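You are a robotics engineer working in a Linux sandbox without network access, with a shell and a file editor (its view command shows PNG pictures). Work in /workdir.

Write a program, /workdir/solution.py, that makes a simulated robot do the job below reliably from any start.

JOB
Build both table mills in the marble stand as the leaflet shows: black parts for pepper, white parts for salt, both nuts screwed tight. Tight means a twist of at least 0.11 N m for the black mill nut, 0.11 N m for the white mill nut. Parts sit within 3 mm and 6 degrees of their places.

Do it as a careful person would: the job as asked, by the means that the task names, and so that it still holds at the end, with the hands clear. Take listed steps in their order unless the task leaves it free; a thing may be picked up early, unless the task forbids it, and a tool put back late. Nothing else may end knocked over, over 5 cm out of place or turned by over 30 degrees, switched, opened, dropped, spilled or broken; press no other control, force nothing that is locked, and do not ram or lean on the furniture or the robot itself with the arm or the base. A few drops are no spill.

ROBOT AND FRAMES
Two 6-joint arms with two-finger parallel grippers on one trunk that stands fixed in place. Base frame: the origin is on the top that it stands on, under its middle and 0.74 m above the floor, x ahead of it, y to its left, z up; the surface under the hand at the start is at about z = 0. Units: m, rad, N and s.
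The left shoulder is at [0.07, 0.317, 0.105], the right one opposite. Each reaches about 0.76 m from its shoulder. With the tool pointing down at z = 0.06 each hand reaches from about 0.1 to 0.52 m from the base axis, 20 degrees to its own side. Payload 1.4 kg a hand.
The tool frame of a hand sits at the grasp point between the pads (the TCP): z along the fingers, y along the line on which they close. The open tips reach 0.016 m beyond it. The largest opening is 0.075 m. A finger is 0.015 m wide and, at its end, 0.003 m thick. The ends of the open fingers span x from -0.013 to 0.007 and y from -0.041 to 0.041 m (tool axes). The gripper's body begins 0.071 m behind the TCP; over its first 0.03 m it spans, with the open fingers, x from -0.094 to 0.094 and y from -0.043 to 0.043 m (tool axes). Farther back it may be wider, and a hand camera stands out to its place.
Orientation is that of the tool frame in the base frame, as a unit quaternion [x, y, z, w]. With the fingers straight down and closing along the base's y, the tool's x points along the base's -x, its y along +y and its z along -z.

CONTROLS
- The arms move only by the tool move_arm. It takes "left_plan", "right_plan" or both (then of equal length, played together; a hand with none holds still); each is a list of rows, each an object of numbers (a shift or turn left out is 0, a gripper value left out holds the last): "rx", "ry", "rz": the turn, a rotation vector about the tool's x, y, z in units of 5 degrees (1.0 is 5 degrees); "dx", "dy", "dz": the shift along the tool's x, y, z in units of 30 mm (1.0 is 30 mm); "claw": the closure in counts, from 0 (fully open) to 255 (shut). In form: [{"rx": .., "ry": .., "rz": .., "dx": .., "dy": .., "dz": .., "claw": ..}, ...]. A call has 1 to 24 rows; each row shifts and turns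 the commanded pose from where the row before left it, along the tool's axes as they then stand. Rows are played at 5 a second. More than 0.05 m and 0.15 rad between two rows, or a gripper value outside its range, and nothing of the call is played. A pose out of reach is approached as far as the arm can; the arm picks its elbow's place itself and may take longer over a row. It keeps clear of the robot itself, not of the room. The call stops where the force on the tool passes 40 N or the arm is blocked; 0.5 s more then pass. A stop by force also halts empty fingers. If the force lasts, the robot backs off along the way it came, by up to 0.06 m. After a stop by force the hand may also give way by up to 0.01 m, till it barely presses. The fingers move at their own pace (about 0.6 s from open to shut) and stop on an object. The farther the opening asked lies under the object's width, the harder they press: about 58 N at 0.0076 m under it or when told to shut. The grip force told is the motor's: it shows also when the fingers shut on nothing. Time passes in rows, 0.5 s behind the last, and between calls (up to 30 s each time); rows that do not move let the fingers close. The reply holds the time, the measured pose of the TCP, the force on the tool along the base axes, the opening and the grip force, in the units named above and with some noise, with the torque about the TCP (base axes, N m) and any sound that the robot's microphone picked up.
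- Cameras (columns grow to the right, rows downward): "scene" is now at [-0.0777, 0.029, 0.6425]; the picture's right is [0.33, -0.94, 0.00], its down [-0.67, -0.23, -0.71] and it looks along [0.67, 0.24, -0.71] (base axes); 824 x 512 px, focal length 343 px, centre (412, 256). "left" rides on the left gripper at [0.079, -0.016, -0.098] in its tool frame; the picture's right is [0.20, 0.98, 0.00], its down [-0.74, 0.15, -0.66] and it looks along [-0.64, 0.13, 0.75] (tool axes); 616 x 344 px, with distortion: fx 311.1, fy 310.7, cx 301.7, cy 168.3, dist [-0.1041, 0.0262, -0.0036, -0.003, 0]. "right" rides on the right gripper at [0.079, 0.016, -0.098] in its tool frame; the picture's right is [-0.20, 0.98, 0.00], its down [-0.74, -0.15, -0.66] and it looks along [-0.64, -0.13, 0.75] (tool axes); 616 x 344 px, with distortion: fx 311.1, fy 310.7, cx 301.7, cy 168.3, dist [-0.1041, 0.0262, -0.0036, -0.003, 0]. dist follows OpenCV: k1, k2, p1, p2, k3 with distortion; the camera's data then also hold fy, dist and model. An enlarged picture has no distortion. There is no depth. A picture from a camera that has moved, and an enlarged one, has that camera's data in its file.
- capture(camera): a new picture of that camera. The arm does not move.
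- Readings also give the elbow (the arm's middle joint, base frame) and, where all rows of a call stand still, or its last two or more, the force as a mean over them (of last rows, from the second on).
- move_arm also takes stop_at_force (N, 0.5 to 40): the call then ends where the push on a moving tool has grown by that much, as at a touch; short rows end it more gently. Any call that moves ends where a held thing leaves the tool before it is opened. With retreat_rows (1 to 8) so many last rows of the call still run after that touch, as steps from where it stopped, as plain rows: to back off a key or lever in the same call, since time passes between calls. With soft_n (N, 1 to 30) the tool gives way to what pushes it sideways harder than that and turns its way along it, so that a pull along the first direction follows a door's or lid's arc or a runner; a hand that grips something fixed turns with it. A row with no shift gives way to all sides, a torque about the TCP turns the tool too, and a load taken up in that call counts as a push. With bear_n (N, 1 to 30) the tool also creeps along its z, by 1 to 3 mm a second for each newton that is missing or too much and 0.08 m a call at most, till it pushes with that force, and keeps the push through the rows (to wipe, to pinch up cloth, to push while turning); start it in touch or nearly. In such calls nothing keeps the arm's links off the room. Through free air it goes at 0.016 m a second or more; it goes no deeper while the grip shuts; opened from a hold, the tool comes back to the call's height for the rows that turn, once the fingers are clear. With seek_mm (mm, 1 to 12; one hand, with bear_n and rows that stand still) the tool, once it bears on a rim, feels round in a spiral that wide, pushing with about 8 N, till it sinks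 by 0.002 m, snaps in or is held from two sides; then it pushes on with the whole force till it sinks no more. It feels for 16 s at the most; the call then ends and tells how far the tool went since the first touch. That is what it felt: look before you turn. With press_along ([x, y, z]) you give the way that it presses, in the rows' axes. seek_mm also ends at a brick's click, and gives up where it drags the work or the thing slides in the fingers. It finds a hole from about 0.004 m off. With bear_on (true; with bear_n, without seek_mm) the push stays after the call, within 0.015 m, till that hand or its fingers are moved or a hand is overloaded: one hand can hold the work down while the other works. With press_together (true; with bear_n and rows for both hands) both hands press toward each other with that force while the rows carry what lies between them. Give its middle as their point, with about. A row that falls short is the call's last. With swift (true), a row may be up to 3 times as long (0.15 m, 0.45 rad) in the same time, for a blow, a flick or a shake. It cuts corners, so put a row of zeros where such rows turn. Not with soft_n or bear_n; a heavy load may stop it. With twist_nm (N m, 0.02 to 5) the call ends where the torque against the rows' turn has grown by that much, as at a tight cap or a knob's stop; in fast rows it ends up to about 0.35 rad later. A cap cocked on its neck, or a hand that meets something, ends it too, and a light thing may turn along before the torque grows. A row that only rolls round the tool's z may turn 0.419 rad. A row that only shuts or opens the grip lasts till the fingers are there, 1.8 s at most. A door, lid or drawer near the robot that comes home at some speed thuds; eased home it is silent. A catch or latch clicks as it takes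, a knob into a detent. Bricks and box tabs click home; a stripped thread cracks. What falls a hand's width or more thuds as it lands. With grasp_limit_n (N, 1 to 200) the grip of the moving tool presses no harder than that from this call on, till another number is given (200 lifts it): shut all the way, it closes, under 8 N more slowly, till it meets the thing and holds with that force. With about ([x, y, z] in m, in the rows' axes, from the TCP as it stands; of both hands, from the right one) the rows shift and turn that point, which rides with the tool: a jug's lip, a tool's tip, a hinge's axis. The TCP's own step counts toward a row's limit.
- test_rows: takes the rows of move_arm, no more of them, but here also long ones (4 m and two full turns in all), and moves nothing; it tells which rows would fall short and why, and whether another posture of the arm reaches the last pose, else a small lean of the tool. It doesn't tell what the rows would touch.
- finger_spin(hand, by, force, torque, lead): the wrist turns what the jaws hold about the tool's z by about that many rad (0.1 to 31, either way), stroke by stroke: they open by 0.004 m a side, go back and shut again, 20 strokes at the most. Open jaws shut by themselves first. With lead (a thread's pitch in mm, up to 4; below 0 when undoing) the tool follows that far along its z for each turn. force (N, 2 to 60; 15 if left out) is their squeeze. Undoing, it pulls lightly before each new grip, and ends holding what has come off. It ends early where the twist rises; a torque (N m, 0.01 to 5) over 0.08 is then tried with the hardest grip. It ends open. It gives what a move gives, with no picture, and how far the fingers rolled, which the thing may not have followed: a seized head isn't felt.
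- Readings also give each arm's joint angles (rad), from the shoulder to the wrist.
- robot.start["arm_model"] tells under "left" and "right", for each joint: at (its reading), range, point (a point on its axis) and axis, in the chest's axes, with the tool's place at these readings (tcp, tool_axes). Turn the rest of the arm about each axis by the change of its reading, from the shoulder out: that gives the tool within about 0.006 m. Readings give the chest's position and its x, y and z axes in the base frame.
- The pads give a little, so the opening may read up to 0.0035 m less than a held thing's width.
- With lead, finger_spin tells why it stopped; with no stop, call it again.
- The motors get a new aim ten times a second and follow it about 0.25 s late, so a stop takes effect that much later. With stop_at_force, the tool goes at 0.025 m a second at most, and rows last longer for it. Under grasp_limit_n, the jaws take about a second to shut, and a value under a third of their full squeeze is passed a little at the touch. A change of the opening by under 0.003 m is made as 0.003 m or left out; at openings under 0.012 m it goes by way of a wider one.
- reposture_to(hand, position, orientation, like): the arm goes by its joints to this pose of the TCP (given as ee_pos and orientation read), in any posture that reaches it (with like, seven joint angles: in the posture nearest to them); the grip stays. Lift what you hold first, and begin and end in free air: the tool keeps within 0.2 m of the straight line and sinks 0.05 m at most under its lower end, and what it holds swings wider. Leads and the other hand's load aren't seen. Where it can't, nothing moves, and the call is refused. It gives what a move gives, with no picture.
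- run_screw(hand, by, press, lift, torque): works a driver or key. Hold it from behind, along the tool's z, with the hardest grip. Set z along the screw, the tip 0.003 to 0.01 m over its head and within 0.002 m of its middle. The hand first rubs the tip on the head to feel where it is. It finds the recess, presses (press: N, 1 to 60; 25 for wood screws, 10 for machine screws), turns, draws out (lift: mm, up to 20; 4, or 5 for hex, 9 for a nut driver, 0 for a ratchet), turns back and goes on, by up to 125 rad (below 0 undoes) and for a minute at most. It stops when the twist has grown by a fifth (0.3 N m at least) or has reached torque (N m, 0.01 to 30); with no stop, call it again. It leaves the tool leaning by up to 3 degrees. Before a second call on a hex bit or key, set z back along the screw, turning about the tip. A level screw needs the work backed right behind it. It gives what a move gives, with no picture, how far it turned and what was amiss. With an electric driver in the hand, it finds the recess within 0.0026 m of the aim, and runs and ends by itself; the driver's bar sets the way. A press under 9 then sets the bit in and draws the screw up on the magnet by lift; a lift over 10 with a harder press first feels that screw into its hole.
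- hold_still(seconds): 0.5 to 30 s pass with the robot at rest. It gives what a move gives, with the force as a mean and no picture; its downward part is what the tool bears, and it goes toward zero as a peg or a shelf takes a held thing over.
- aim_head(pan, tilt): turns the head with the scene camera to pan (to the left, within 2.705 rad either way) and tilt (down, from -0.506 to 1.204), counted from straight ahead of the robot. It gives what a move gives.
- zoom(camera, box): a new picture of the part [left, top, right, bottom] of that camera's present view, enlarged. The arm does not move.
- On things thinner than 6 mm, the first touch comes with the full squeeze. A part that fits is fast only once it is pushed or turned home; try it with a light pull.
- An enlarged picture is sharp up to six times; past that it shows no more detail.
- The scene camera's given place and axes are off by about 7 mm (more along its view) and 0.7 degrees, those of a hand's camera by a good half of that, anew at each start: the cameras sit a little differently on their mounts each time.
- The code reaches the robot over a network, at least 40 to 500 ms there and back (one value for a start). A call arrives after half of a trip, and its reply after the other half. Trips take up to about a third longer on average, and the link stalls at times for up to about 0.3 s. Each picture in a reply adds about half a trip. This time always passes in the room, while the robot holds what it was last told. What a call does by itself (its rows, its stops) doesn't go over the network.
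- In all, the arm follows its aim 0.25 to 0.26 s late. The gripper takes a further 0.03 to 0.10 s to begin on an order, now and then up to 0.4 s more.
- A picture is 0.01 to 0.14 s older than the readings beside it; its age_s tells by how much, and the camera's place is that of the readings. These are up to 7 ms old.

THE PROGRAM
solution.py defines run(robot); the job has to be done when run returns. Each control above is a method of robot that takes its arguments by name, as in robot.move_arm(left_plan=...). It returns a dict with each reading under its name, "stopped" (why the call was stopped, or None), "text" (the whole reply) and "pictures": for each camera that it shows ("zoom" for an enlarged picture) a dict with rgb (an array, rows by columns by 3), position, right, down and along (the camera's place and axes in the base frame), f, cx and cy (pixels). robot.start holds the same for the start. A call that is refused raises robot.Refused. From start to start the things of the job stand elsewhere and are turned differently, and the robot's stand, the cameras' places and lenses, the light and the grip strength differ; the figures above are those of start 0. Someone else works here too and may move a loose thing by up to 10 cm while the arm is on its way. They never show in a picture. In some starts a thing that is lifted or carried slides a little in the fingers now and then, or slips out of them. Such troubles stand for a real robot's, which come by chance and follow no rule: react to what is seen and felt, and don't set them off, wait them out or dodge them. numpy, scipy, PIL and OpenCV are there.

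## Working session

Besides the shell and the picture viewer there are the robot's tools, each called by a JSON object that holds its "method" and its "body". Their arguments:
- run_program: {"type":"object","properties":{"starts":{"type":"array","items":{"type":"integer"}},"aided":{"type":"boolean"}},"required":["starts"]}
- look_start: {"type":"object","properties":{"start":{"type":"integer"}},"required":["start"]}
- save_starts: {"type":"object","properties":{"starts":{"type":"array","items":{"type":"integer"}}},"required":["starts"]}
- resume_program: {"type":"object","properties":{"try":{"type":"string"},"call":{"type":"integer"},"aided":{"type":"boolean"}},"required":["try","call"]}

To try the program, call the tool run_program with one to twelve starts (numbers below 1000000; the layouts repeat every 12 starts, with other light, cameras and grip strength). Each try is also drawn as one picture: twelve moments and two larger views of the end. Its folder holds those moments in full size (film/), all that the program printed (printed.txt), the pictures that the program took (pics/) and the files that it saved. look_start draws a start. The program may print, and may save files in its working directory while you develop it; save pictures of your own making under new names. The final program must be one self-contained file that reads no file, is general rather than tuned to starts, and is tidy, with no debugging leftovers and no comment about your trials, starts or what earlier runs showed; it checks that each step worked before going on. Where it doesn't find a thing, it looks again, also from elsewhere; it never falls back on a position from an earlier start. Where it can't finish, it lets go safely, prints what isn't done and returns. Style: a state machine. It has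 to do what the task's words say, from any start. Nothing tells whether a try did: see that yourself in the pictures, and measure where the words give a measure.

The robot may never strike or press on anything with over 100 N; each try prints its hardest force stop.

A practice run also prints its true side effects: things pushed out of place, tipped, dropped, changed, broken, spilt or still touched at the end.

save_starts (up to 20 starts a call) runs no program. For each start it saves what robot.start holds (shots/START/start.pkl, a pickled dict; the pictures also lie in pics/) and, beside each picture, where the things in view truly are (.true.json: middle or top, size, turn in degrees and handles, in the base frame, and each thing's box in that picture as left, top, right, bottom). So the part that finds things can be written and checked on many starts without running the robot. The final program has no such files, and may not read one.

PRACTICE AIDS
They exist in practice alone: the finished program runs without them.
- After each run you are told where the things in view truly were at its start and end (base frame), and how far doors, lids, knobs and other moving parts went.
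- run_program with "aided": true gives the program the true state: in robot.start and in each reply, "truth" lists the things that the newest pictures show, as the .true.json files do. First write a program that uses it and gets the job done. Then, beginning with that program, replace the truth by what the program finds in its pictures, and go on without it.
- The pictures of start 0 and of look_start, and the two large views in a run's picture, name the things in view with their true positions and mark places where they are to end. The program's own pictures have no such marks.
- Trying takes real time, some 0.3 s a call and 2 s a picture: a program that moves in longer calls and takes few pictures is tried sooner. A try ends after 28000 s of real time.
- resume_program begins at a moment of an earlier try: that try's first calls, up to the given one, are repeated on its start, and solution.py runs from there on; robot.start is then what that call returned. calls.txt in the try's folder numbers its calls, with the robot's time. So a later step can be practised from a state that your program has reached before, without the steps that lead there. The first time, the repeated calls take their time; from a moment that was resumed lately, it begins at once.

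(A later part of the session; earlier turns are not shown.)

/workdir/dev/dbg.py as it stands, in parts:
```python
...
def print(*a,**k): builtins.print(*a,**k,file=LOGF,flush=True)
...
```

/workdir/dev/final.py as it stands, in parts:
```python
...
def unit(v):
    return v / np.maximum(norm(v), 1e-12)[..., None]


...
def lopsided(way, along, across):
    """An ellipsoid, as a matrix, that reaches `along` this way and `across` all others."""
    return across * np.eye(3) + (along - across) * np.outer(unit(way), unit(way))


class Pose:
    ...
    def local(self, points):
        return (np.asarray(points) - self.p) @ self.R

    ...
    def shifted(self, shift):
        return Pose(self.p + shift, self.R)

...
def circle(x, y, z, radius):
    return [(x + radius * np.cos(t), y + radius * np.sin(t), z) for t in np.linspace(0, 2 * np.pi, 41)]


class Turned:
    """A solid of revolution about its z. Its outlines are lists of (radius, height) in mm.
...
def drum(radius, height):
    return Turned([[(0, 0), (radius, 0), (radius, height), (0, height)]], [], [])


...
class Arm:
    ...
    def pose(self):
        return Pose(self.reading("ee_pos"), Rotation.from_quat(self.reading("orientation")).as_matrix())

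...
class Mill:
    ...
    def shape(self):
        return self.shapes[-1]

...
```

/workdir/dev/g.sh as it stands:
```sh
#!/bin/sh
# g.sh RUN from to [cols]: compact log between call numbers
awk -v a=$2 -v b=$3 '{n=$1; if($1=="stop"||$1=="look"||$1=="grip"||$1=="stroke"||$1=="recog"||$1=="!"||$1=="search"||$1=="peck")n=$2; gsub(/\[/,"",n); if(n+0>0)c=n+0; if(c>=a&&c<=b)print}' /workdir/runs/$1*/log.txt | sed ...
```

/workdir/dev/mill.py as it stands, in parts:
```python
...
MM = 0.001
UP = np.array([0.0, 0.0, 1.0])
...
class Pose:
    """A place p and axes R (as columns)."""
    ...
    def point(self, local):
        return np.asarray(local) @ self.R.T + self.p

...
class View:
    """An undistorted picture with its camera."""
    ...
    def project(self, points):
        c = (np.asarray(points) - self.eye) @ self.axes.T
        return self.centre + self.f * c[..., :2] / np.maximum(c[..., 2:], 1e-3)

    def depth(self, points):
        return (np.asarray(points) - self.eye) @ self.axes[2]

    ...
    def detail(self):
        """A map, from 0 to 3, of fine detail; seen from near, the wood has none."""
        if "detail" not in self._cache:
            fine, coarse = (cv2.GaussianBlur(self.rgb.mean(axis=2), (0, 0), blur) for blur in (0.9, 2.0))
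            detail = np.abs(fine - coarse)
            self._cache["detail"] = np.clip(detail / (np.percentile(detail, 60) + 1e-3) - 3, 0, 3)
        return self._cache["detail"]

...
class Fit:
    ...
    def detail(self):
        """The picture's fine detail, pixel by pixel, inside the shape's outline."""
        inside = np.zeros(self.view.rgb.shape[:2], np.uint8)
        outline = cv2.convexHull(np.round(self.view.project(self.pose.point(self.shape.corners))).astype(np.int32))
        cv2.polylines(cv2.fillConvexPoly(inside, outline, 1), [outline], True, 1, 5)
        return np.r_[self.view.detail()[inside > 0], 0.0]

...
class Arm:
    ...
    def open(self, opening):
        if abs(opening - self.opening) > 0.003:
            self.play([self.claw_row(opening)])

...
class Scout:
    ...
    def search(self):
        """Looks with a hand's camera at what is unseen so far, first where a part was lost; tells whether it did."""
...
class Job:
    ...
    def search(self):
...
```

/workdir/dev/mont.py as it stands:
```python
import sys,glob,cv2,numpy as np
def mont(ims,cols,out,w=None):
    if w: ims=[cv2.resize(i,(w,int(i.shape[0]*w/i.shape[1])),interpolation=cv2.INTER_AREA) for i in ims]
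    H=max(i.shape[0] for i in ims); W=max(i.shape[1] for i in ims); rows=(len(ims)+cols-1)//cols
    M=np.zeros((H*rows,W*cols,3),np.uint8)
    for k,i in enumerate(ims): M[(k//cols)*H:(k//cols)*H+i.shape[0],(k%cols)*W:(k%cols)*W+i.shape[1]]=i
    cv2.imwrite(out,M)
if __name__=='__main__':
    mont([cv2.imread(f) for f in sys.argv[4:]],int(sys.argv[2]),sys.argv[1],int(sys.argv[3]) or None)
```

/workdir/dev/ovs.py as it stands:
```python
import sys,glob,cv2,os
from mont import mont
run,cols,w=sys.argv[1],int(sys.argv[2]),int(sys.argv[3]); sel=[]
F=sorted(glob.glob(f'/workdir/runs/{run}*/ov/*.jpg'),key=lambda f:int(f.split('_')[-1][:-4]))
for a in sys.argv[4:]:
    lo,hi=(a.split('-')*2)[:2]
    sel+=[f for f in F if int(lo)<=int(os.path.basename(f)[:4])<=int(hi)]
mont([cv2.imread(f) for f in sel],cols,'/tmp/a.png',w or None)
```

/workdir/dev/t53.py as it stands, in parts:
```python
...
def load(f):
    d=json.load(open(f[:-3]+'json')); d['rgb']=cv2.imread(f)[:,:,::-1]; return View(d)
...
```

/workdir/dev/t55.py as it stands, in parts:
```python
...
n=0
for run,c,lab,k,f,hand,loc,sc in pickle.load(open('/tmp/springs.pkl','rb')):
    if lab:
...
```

View /tmp/a.png

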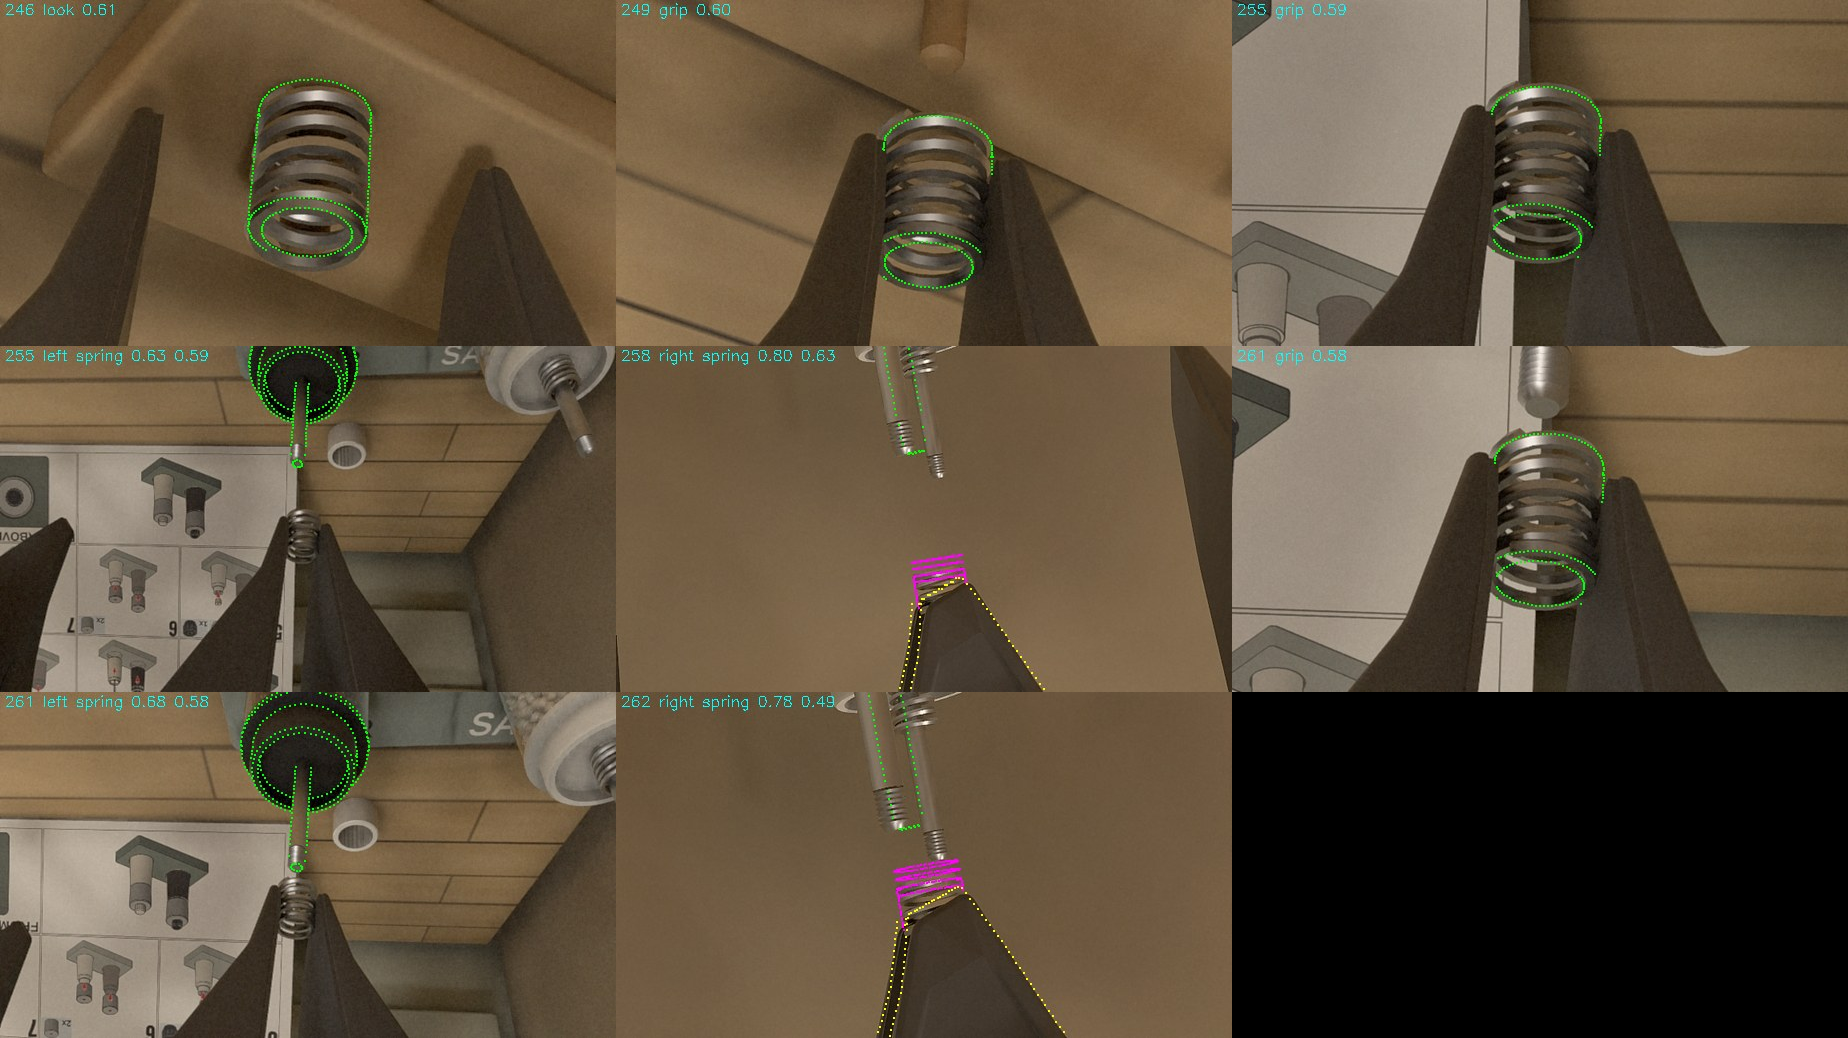

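```bash
cd /workdir/dev; sh g.sh 034_start42 205 262 190; python ovs.py 034_start42 3 616 223-226 236-239; cat p6_plan.py | sed -n 1,159p | grep -n "def vantage" -A36
```

```text
 recog 206 spring+1.0:0.77/0.76 spring+1.0:0.74/0.73 spring-0.0:0.67/0.65 spring-0.0:0.49/0.46 pale 0.95 det 2.17 off [-1.9 -1.8 -2.8]
 look 209 0.73 d1.9 [-1.4 -3.7 62.8]
 look 211 0.69 d1.8 [2. 0.3 38.]
 look 213 0.70 d1.9 [0.2 0.9 26.1]
 look 215 0.69 d1.9 [2.3 0.5 25.6]
 grip 218 [2.3 0. 25.6] -> [1.9 0.8 24.2] [-0.3 -0. -0.9] w 0.011 0.62
[218 t253 cpu74] DELIVER
 grip 223 [1.9 0.8 24.2] -> [0.5 1.8 28.6] [-0.3 -0. -0.9] w 0.011 0.65
 226 G [-2.5 0. 171.9] 3.4 true [-9. -2. 177. 3. 0.] l[-2.5 0. 171.9]0.74/0.65 r nopart e[-1.7 -0.6 175.8]
 229 G [-2.3 0.2 171.9] 3.5 true [-9. -2. 177. 3. 0.] l[-2.3 0.2 171.9]0.76/0.63 r nopart e[-2.5 0. 171.9]
 watch 230 ['left', 'right', 'scene'] 2
 239 G [-5.4 -0.5 174.4] 3.8 true [-9. -2. 177. 3. 0.] l[-2.6 -0.1 172.2]0.75/0.61 r nopart s[-8. -1.3 177.5]0.85/0.65 h0.56[-10.7 -1. 179.6] e[-2.2 0.2 171.9]
 244 G [-5.4 -1.6 165.1] 0.3 true [-3. -1. 162. 1. 0.] l[2.7 0.6 156.9]0.75/0.61 r[-2.7 -0.7 170.4]0.82/0.44 h0.67[2.2 0.1 162.4] s[-0.5 0.5 160.6]0.85/0.68 h0.54[1.5 0.2 158.7] e[-0.1 0.6 1
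 249 G [-0.8 -1. 157.6] 2.2 true [1. 0. 152. 1. 0.] l[0.1 -0.4 155.9]0.58/0.60 r[1.9 0.2 160.9]0.87/0.44 h0.65[7.2 0.8 155.3] s[2.4 -0.1 152.4]0.85/0.64 h0.62[3.8 -0.5 150.3] e[-0.7 -1. 155.
 254 G [-0.2 -0.3 153.3] 1.3 true [1. 0. 148. 1. 0.] l[0. 0.1 152.7]0.58/0.57 r[1.7 1.2 155.5]0.86/0.46 h0.66[7. 1.5 150.3] s[1.6 -0.2 149.1]0.84/0.64 h0.51[3. -0.5 146.8] e[-1. -0.2 153.5]
 259 G [1.9 0.7 142.4] 1.9 true [1. 0. 140. 1. 0.] l[-0.3 0.3 145.]0.58/0.69 r[1.4 1.6 141.1]0.83/0.44 h0.66[6.9 2.2 135.6] s[1.4 0. 141.2]0.85/0.62 h0.51[3. -0.3 139.2] e[-0.7 -0.5 144.7]
 peck 259 ok [1.6 0.7] play 1.5 next [0.8 0.2]
101:    def vantage(self, points, screens, lookalikes, leans, partner, shunned):
102-        """A posture from which the hand's camera sees these points well, or None.
103-
104-        It is out of line with the places of `lookalikes`. It looks across, and keeps clear of, the sight of an eye at
105-        `partner`, and stays away from the `shunned` places.
106-        """
107-        camera = self.arm.camera
108-        yaw, lean, distance = grid(TURNS + self.chance.uniform(0, 0.17), leans, (0.21, 0.25, 0.3, 0.36, 0.44))
109-        R = pointing(yaw, lean)
110-        sight = R @ camera.sight
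111-        eyes = points.mean(axis=0) - distance[:, None] * sight
112-        q, slack, room = self.judge((eyes - R @ camera.place)[:, None], R[:, None], floor=0.03)
113-        good = (room > 0.02) & (slack > 0.1)
114-        if not good.any():
115-            return None
116-        q, slack, room, sight, eyes, distance = (array[good] for array in (q[:, 0], slack, room, sight, eyes, distance))
117-        across = unit((points.mean(axis=0) - partner) * vec(1, 1, 0))
118-        cost = 4 * np.mean([any_hides(screens, eyes, point) for point in points], axis=0)
119-        cost += 3 * self.hiding(q, points, partner) + 2 * (sight @ across) ** 2
120-        cost += 2.5 * distance + 10 * (0.04 - room) + np.maximum(0.3 - slack, 0)
121-        cost += sum(2 * np.exp(-(wrap(bearing(place - eyes) - bearing(sight)) / 0.08) ** 2) for place in lookalikes)
122-        cost += sum(2 * np.exp(-(norm(eyes - eye) / 0.08) ** 2) for eye in shunned)
123-        return q[np.argmin(cost)]
124-
125-
126-class Crew:
127-    """The arms and the head camera, with what they know of the table."""
128-
129-    def __init__(self, robot):
130-        self.link = Link(robot)
131-        self.left, self.right = self.arms = Arm(self.link, "left", 1), Arm(self.link, "right", -1)
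132-        self.world, self.head, self.chance = World(), None, np.random.default_rng(0)
133-
134-    def planner(self, arm, opening=None, without=()):
135-        other = self.right if arm is self.left else self.left
136-        solids = self.world.solids(without) + [other.body()]
137-        return Planner(arm, solids, arm.opening if opening is None else opening, self.chance)
```

View /tmp/a.png

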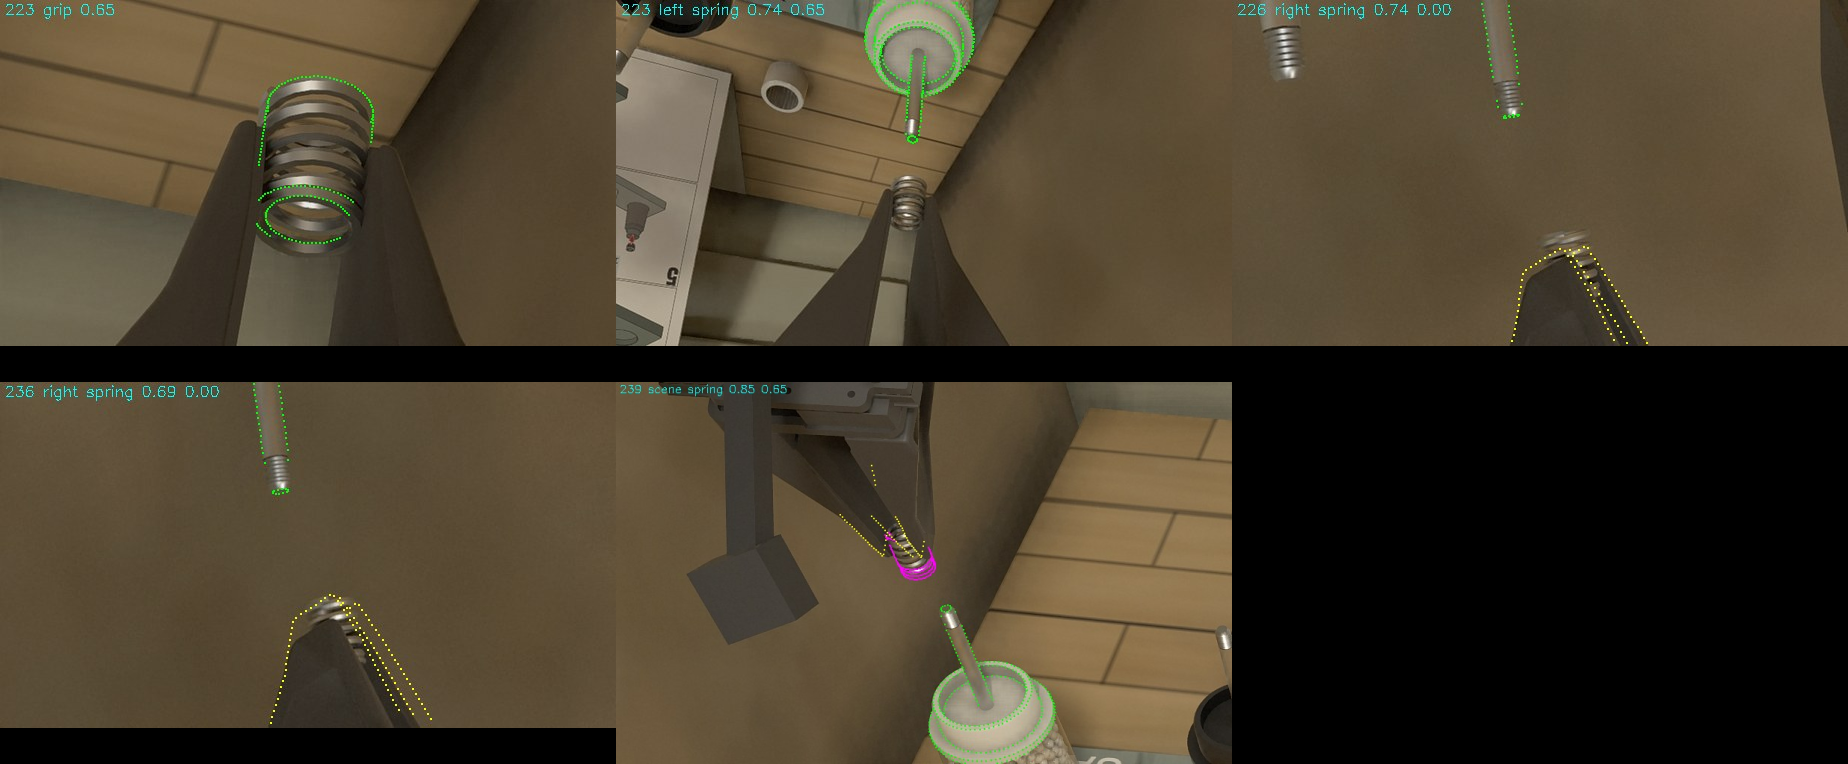

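```bash
cd /workdir/dev; cat > t63.py <<'E'
"""collect readings of held springs from aided runs: left view + side views + truth"""
import glob,pickle,os,re,numpy as np,sys
from mill import *
def view(d):
    v=View(dict(rgb=d['rgb'],position=d['eye'],right=d['axes'][0],down=d['axes'][1],along=d['axes'][2],f=d['f'],cx=d['centre'][0]+.5,cy=d['centre'][1]+.5)); return v
def collect(keys):
    out=[]
    for run in sorted(sum((glob.glob(f'/workdir/runs/{k}_*') for k in keys),[])):
        if not os.path.exists(run+'/log.txt'): continue
        held=False;kind=None;calls={};first=False;w=None
        for l in open(run+'/log.txt'):
            m=re.search(r'\] PICK \w+ \w+ (\w+)',l)
            if m: kind=m.group(1)
            if '] DELIVER' in l: first=True
            m=re.search(r' w (0\.\d+) ',l)
            if m: w=float(m.group(1))
            m=re.match(r'\s+(\d+) G \[([^\]]*)\] (\S+) true \[([^\]]*)\] (.*)',l)
            if m and kind=='spring' and ' e[' in l:
                calls[int(m.group(1))]=(np.array(m.group(4).split(),float),np.array(m.group(2).split(),float),first,w); first=False
        F=sorted(glob.glob(run+'/ov/*.pkl'),key=lambda f:int(f.split('_')[-1][:-4]))
        for c,(t,g,first,w) in calls.items():
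            S={}
            for f in F:
                n=int(os.path.basename(f)[:4])
                if c-9<=n<=c:
                    d=pickle.load(open(f,'rb')); k=d['txt'].split()
                    if k[0]=='left': S={}
                    if len(k)>1 and k[1]=='spring': S[k[0]]=f
            out.append(dict(run=run.split('/')[-1],call=c,true=t,g=g,first=first,w=w,files=S))
    return out
if __name__=='__main__':
    o=collect(sys.argv[1:]); pickle.dump(o,open('/tmp/springs.pkl','wb')); print(len(o),sum(x['first'] for x in o),sum('scene' in x['files'] for x in o),sum('right' in x['files'] for x in o))
E
python t63.py 030 031 034 036 039
cat > /tmp/v.py <<'E'
import pickle,cv2,numpy as np,sys
from t63 import *
from mont import mont
o=[x for x in pickle.load(open('/tmp/springs.pkl','rb')) if x['first'] and 'right' in x['files']]
ims=[]
for x in o[int(sys.argv[1]):int(sys.argv[2])]:
    d=pickle.load(open(x['files']['right'],'rb')); v=view(d)
    base=Pose(*d['poses'][0][2:]); c=base.point(x['true'][:3]*MM+UP*.004); u=v.project(c); s=v.f/v.depth(c)*.017
    M=np.float32([[90/s,0,90-u[0]*90/s],[0,90/s,90-u[1]*90/s]])
    im=cv2.warpAffine((255*(v.rgb[:,:,::-1]/255.)**(1/1.4)).astype(np.uint8),M,(180,180))
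    de=cv2.warpAffine((v.detail()*85).astype(np.uint8),M,(180,180))
    cv2.putText(im,f"{x['run'][:3]}_{x['run'][9:]} {x['call']}",(2,10),0,.35,(255,255,0))
    ims.append(np.hstack([im,np.dstack([de]*3)]))
mont(ims,5,'/tmp/a.png',None); print(len(o))
E
PYTHONPATH=. python /tmp/v.py 0 30
```

```text
389 54 11 118Traceback (most recent call last):
  File "/tmp/v.py", line 1, in <module>
    import pickle,cv2,numpy as np,sys
ModuleNotFoundError: No module named 'cv2'
```

View /tmp/a.png

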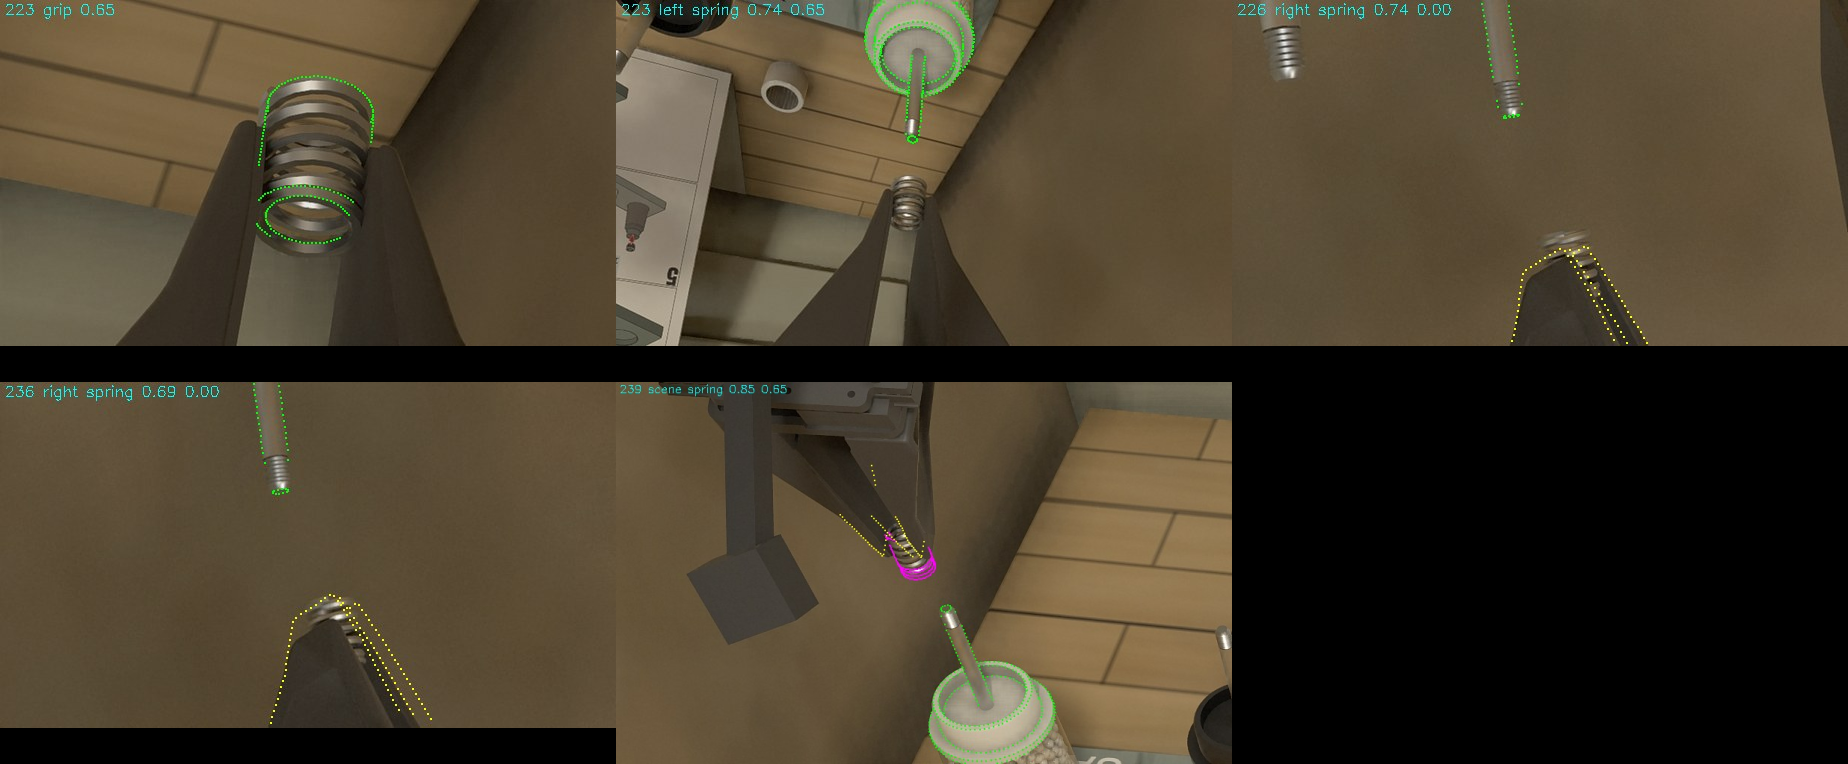

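```bash
cd /workdir/dev; echo $PYTHONPATH; for r in ../runs/0[23]*; do n=$(ls $r/ov/*.pkl 2>/dev/null | wc -l); [ $n -gt 0 ] && printf "%s:%s " $(basename $r) $n; done; echo; cp /tmp/v.py t64.py; python t64.py 0 30
```

```text
026_start9:68 029_start0:127 033_start28:70 034_start37:434 034_start39:7 034_start40:424 034_start41:397 034_start42:438 034_start43:441 034_start44:435 034_start45:431 034_start46:372 037_start57:106 
16
```

View /tmp/a.png

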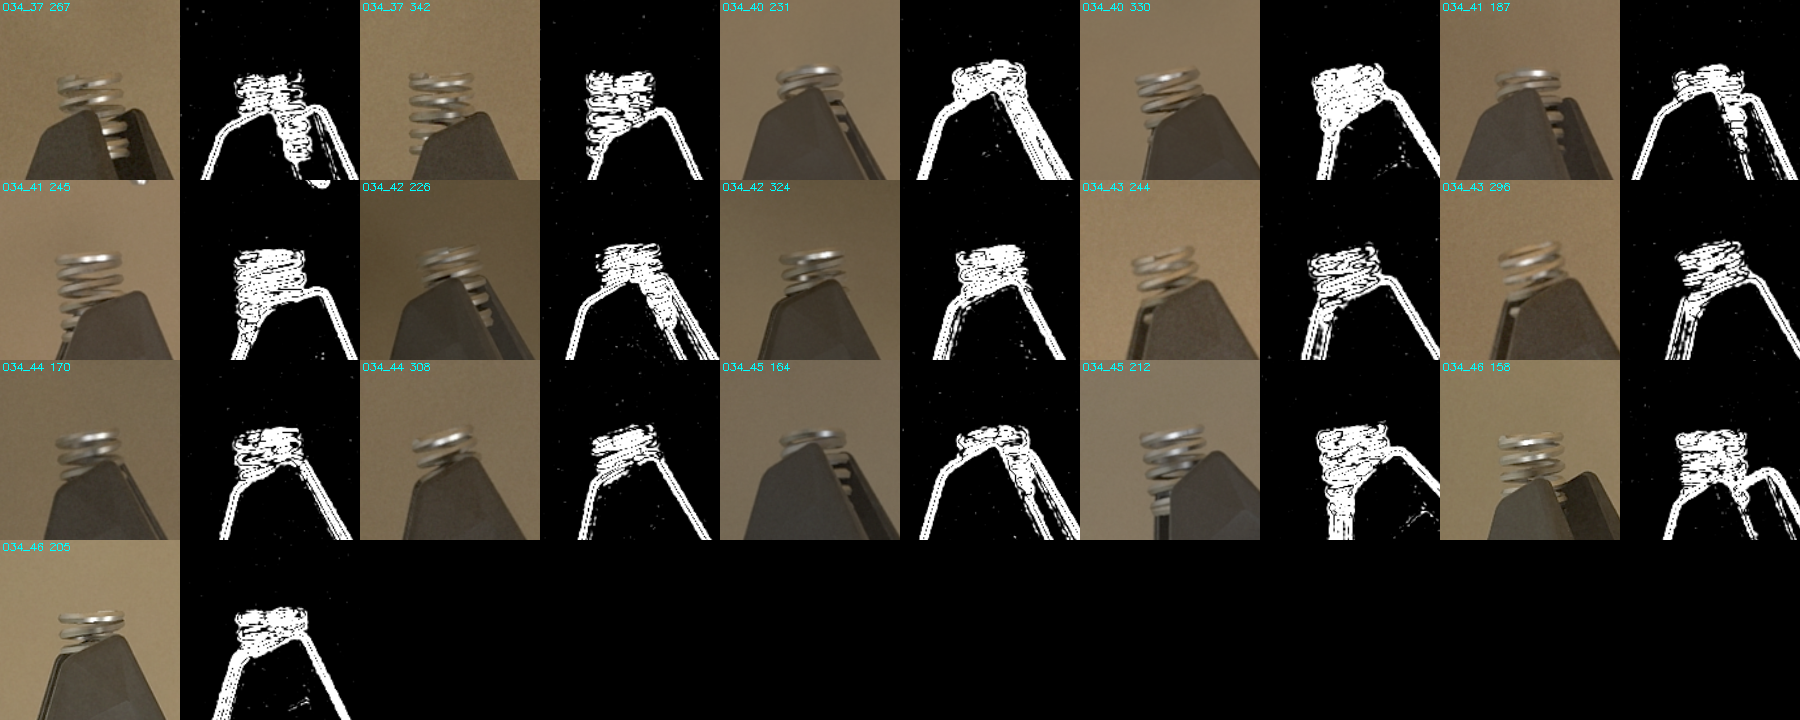

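```bash
cd /workdir/dev; cat > t65.py <<'E'
import glob,re,numpy as np,sys
np.set_printoptions(precision=1,suppress=True,linewidth=200)
for KIND in ('spring','cone','ring','nut'):
  R=[]
  for f in sorted(sum((glob.glob(f'/workdir/runs/{k}_*/log.txt') for k in ('030','031','034','036','039')),[])):
    kind=None; first=False
    for l in open(f):
        m=re.search(r'\] PICK \w+ \w+ (\w+)',l)
        if m: kind=m.group(1)
        if '] DELIVER' in l: first=True
        m=re.match(r'\s+(\d+) G \[([^\]]*)\] (\S+) true \[([^\]]*)\] (.*)',l)
        if m and kind==KIND and first and ' e[' in l:
            first=False
            t=np.array(m.group(4).split(),float)
            d={k:np.array(v.split(),float) for k,v in re.findall(r'([lrsh])[\d.]*\[([^\]]*)\]',m.group(5))}
            if 'l' in d and 'h' in d and t[4]==0: R.append(np.r_[d['l']-t[:3],d['h']-t[:3],d['r']-t[:3] if 'r' in d else [np.nan]*3])
  R=np.array(R); print(KIND,len(R),'mean',np.nanmean(R,0),'\n   sd',np.nanstd(R,0))
  if KIND=='spring': print(np.sort(R[:,5]))
E
python t65.py; grep -n "hulls" p5_survey.py p7_scout.py
```

```text
spring 51 mean [ 2.9  0.2 -1.2  2.8  0.3 -2.3  0.3  0.4  1.2] 
   sd [2.1 1.1 1.4 1.9 1.  1.9 0.7 0.6 0.6]
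[-6.  -5.3 -5.2 -5.2 -4.9 -4.4 -4.2 -4.2 -3.9 -3.9 -3.6 -3.6 -3.5 -3.4 -3.3 -3.2 -3.2 -3.2 -3.2 -3.  -2.9 -2.9 -2.7 -2.6 -2.6 -2.5 -2.4 -2.4 -2.3 -2.2 -2.  -2.  -1.8 -1.7 -1.6 -1.5 -1.5 -1.2 -0.6
 -0.5 -0.5 -0.4  0.1  0.3  0.4  0.5  0.5  0.7  0.9  1.2  1.8]
cone 45 mean [-2.  -0.2  2.  -1.3 -0.5  0.9 -0.  -0.7  0.3] 
   sd [0.9 0.9 0.6 0.9 1.  1.3 0.6 0.8 0.5]
ring 61 mean [-0.4 -0.1  0.9 -0.4 -0.1  0.3 -0.1 -0.6  0.5] 
   sd [1.2 0.7 0.6 1.2 1.  1.1 0.6 1.  0.5]
nut 44 mean [-0.3 -0.5  0.4 -0.6 -1.3  0.1 -0.2 -1.3  0.2] 
   sd [0.7 0.8 0.4 1.1 2.  1.2 1.  1.5 0.6]
p5_survey.py:71:            for corners in pose.point(shape.hulls) - self.eye + 0.005 * UP:
```

```bash
cd /workdir/dev; sed -n 55,80p p5_survey.py; cat > t66.py <<'E'
import pickle,cv2,numpy as np,sys,time
from t63 import *
from mont import mont
np.set_printoptions(precision=1,suppress=True,linewidth=200)
def outline(view,hulls):
    mask=np.zeros(view.rgb.shape[:2],np.uint8)
    for corners in hulls:
        cv2.fillConvexPoly(mask,cv2.convexHull(np.round(view.project(corners)).astype(np.int32)),1)
    return mask
END=drum(6.0,4.5); HALO=Turned([[(0,0),(9,0),(9,5.5),(0,5.5)]],[],[])
class CoilFit(Fit):
    def run(self):
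        view,guess=self.view,self.guess
        inner=outline(view,[guess.point(END.corners)]).astype(np.float32)
        halo=outline(view,[guess.point(HALO.corners-UP*.003)])*(1-outline(view,[guess.point(drum(6.8,16).corners-UP*.0005)])).astype(np.float32)
        known=1-cv2.dilate(outline(view,[h for shape,pose in self.masks for h in pose.point(shape.hulls)]),np.ones((int(2.4*MM*self.scale)|1,)*2,np.uint8))
        x,y,w,h=cv2.boundingRect(((inner+halo)>0).astype(np.uint8))
        if w<4 or h<4: return self
        detail=view.detail()/3
        means=[]
        for part in inner,halo:
            k=part[y:y+h,x:x+w]
            tot=[cv2.matchTemplate(np.float32(a),k,cv2.TM_CCORR) for a in (detail*known,known)]
            means.append((tot[0]+.3*.15*k.sum())/(tot[1]+.15*k.sum()))
        score=means[0]-means[1]
        shifts=np.stack(np.meshgrid(np.arange(score.shape[1])-x,np.arange(score.shape[0])-y),axis=-1)
        unlikely=np.sum(shifts@np.linalg.inv(self.scatter)*shifts,axis=-1)
        merit=score-0.02*unlikely
        i=np.unravel_index(np.argmax(merit),merit.shape)
        self.pose=guess.shifted(shifts[i]@view.axes[:2]/self.scale); self.score=float(score[i]); self.share=1
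        return self
if __name__=='__main__':
  o=pickle.load(open('/tmp/springs.pkl','rb')); rng=np.random.default_rng(0); ims=[]; E=[]
  for x in o:
    for cam in sys.argv[1:]:
        if cam not in x['files'] or 'left' not in x['files']: continue
        d=pickle.load(open(x['files'][cam],'rb')); v=view(d); L=pickle.load(open(x['files']['left'],'rb'))
        base=Pose(*d['poses'][0][2:]); lb=Pose(*L['poses'][0][2:]); t=x['true'][:3]*MM
        line=unit(t-lb.local(L['eye']))
        g=base*Pose(t+line*rng.uniform(-7,7)*MM+rng.normal(0,1,3)*MM)
        f=CoilFit(v,SHAPES['spring'],g,lopsided(base.R@line,.006,.002),.03); f.masks=[(SHAPES['jar'],base)]
        t0=time.time(); f.run(); dt=time.time()-t0
        e=(f.pose.p-base.point(t)); sight=unit(g.p-v.eye); ac=unit(np.cross(UP,sight)); up=np.cross(sight,ac)
        old=d['poses'][1] and Pose(*d['poses'][1][2:]).p-base.point(t)
        E.append([e@ac*1e3,e@up*1e3,f.score,*((old@ac*1e3,old@up*1e3) if old is not None else (np.nan,)*2),x['true'][2],x['true'][4]])
        c=base.point(t+UP*.002); u=v.project(c); s=v.f/v.depth(c)*.017
        im=(255*(v.rgb[:,:,::-1]/255.)**(1/1.4)).astype(np.uint8).copy()
        for p in v.project(f.pose.point(END.corners)): cv2.circle(im,tuple(np.round(p).astype(int).tolist()),0,(255,0,255))
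        M=np.float32([[75/s,0,75-u[0]*75/s],[0,75/s,75-u[1]*75/s]]); im=cv2.warpAffine(im,M,(150,150))
        cv2.putText(im,f"{x['run'][9:]} {x['call']} {f.score:.2f}",(2,10),0,.35,(255,255,0)); cv2.putText(im,f"{E[-1][0]:.1f} {E[-1][1]:.1f} t{x['true'][4]:.0f}",(2,145),0,.35,(255,255,0)); ims.append(im)
  E=np.array(E); ok=E[:,6]==0
  print(len(E),ok.sum(),'mean',np.nanmean(E[ok],0),'sd',np.nanstd(E[ok],0),'max',np.nanmax(np.abs(E[ok]),0),'dt',dt); print(np.percentile(E[:,2],[0,5,25,50,100])*100)
  mont(ims[:120],12,'/tmp/a.png',None)
E
python t66.py right
```

```text
        self.forget()
        xx, yy, xy = (cv2.GaussianBlur(np.einsum("ijk,ijk->ij", a, b), (0, 0), 3)
                      for a, b in ((gx, gx), (gy, gy), (gx, gy)))
        least = np.maximum((xx + yy) / 2 - np.hypot((xx - yy) / 2, xy), 1e-6)
        return np.log(np.maximum(least / np.median(least[self.seen & (self.foreign < 0.1)]), 1)) / 2

    def tones(self):
        return np.log(cv2.GaussianBlur(self.rgb, (0, 0), 1.2) + 8)

    def shade(self, points):
        return self.sample(self.rgb, self.project(points)).mean() + 1.0

    def shadow(self, solids, grow=0):
        """The cells that these solids cover."""
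        mask = np.zeros(self.seen.shape, np.uint8)
        for shape, pose in solids:
            for corners in pose.point(shape.hulls) - self.eye + 0.005 * UP:
                low, high = corners[corners[:, 2] < 0][:, None], corners[corners[:, 2] >= 0]
                cut = low + (high - low) * low[..., 2:] / (low[..., 2:] - high[:, 2:])
                outline = self.project(np.vstack([low[:, 0], cut.reshape(-1, 3)]) + self.eye - 0.005 * UP)
                if len(outline):
                    cv2.fillConvexPoly(mask, cv2.convexHull(np.round(outline).astype(np.int32)), 1)
        return cv2.dilate(mask, disc(grow)) > 0

    def blobs(self, image, sigma):
        """How much each cell is the middle of a bright round spot of about this size."""
118 117 mean [ -0.1   0.9   0.5  -0.2   1.1 150.2   0. ] sd [ 0.8  1.4  0.1  0.5  1.3 14.8  0. ] max [  4.1   7.6   0.8   2.3   8.7 182.    0. ] dt 0.03315019607543945
[20.5 32.5 38.7 49.7 77.9]
```

View /tmp/a.png

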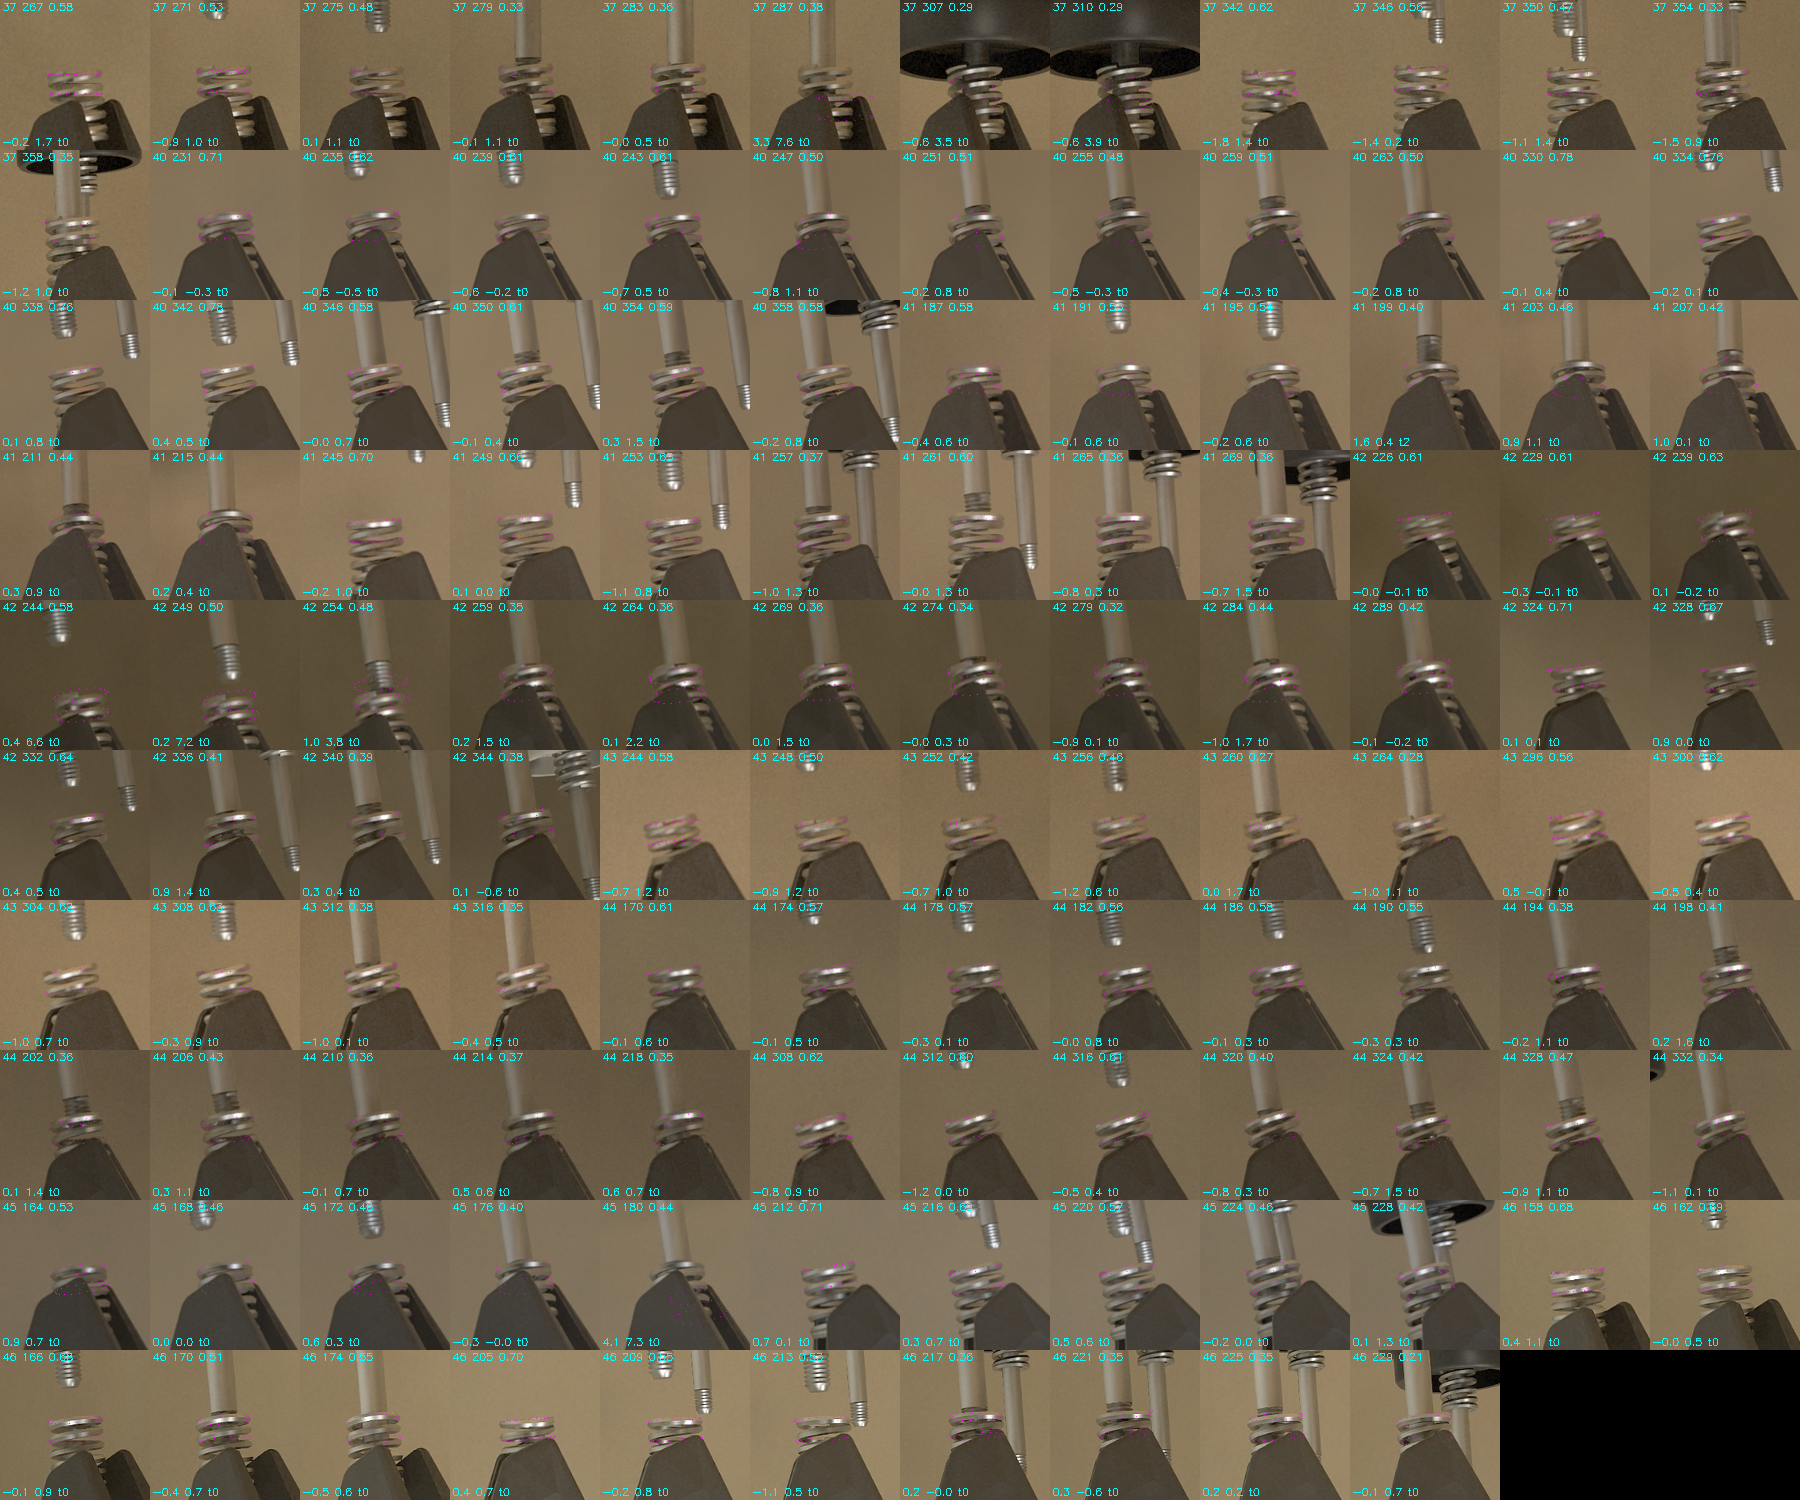

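```bash
cd /workdir/dev; python ovs.py 034_start42 4 460 233-236 240-254
```

```text
(no output)
```

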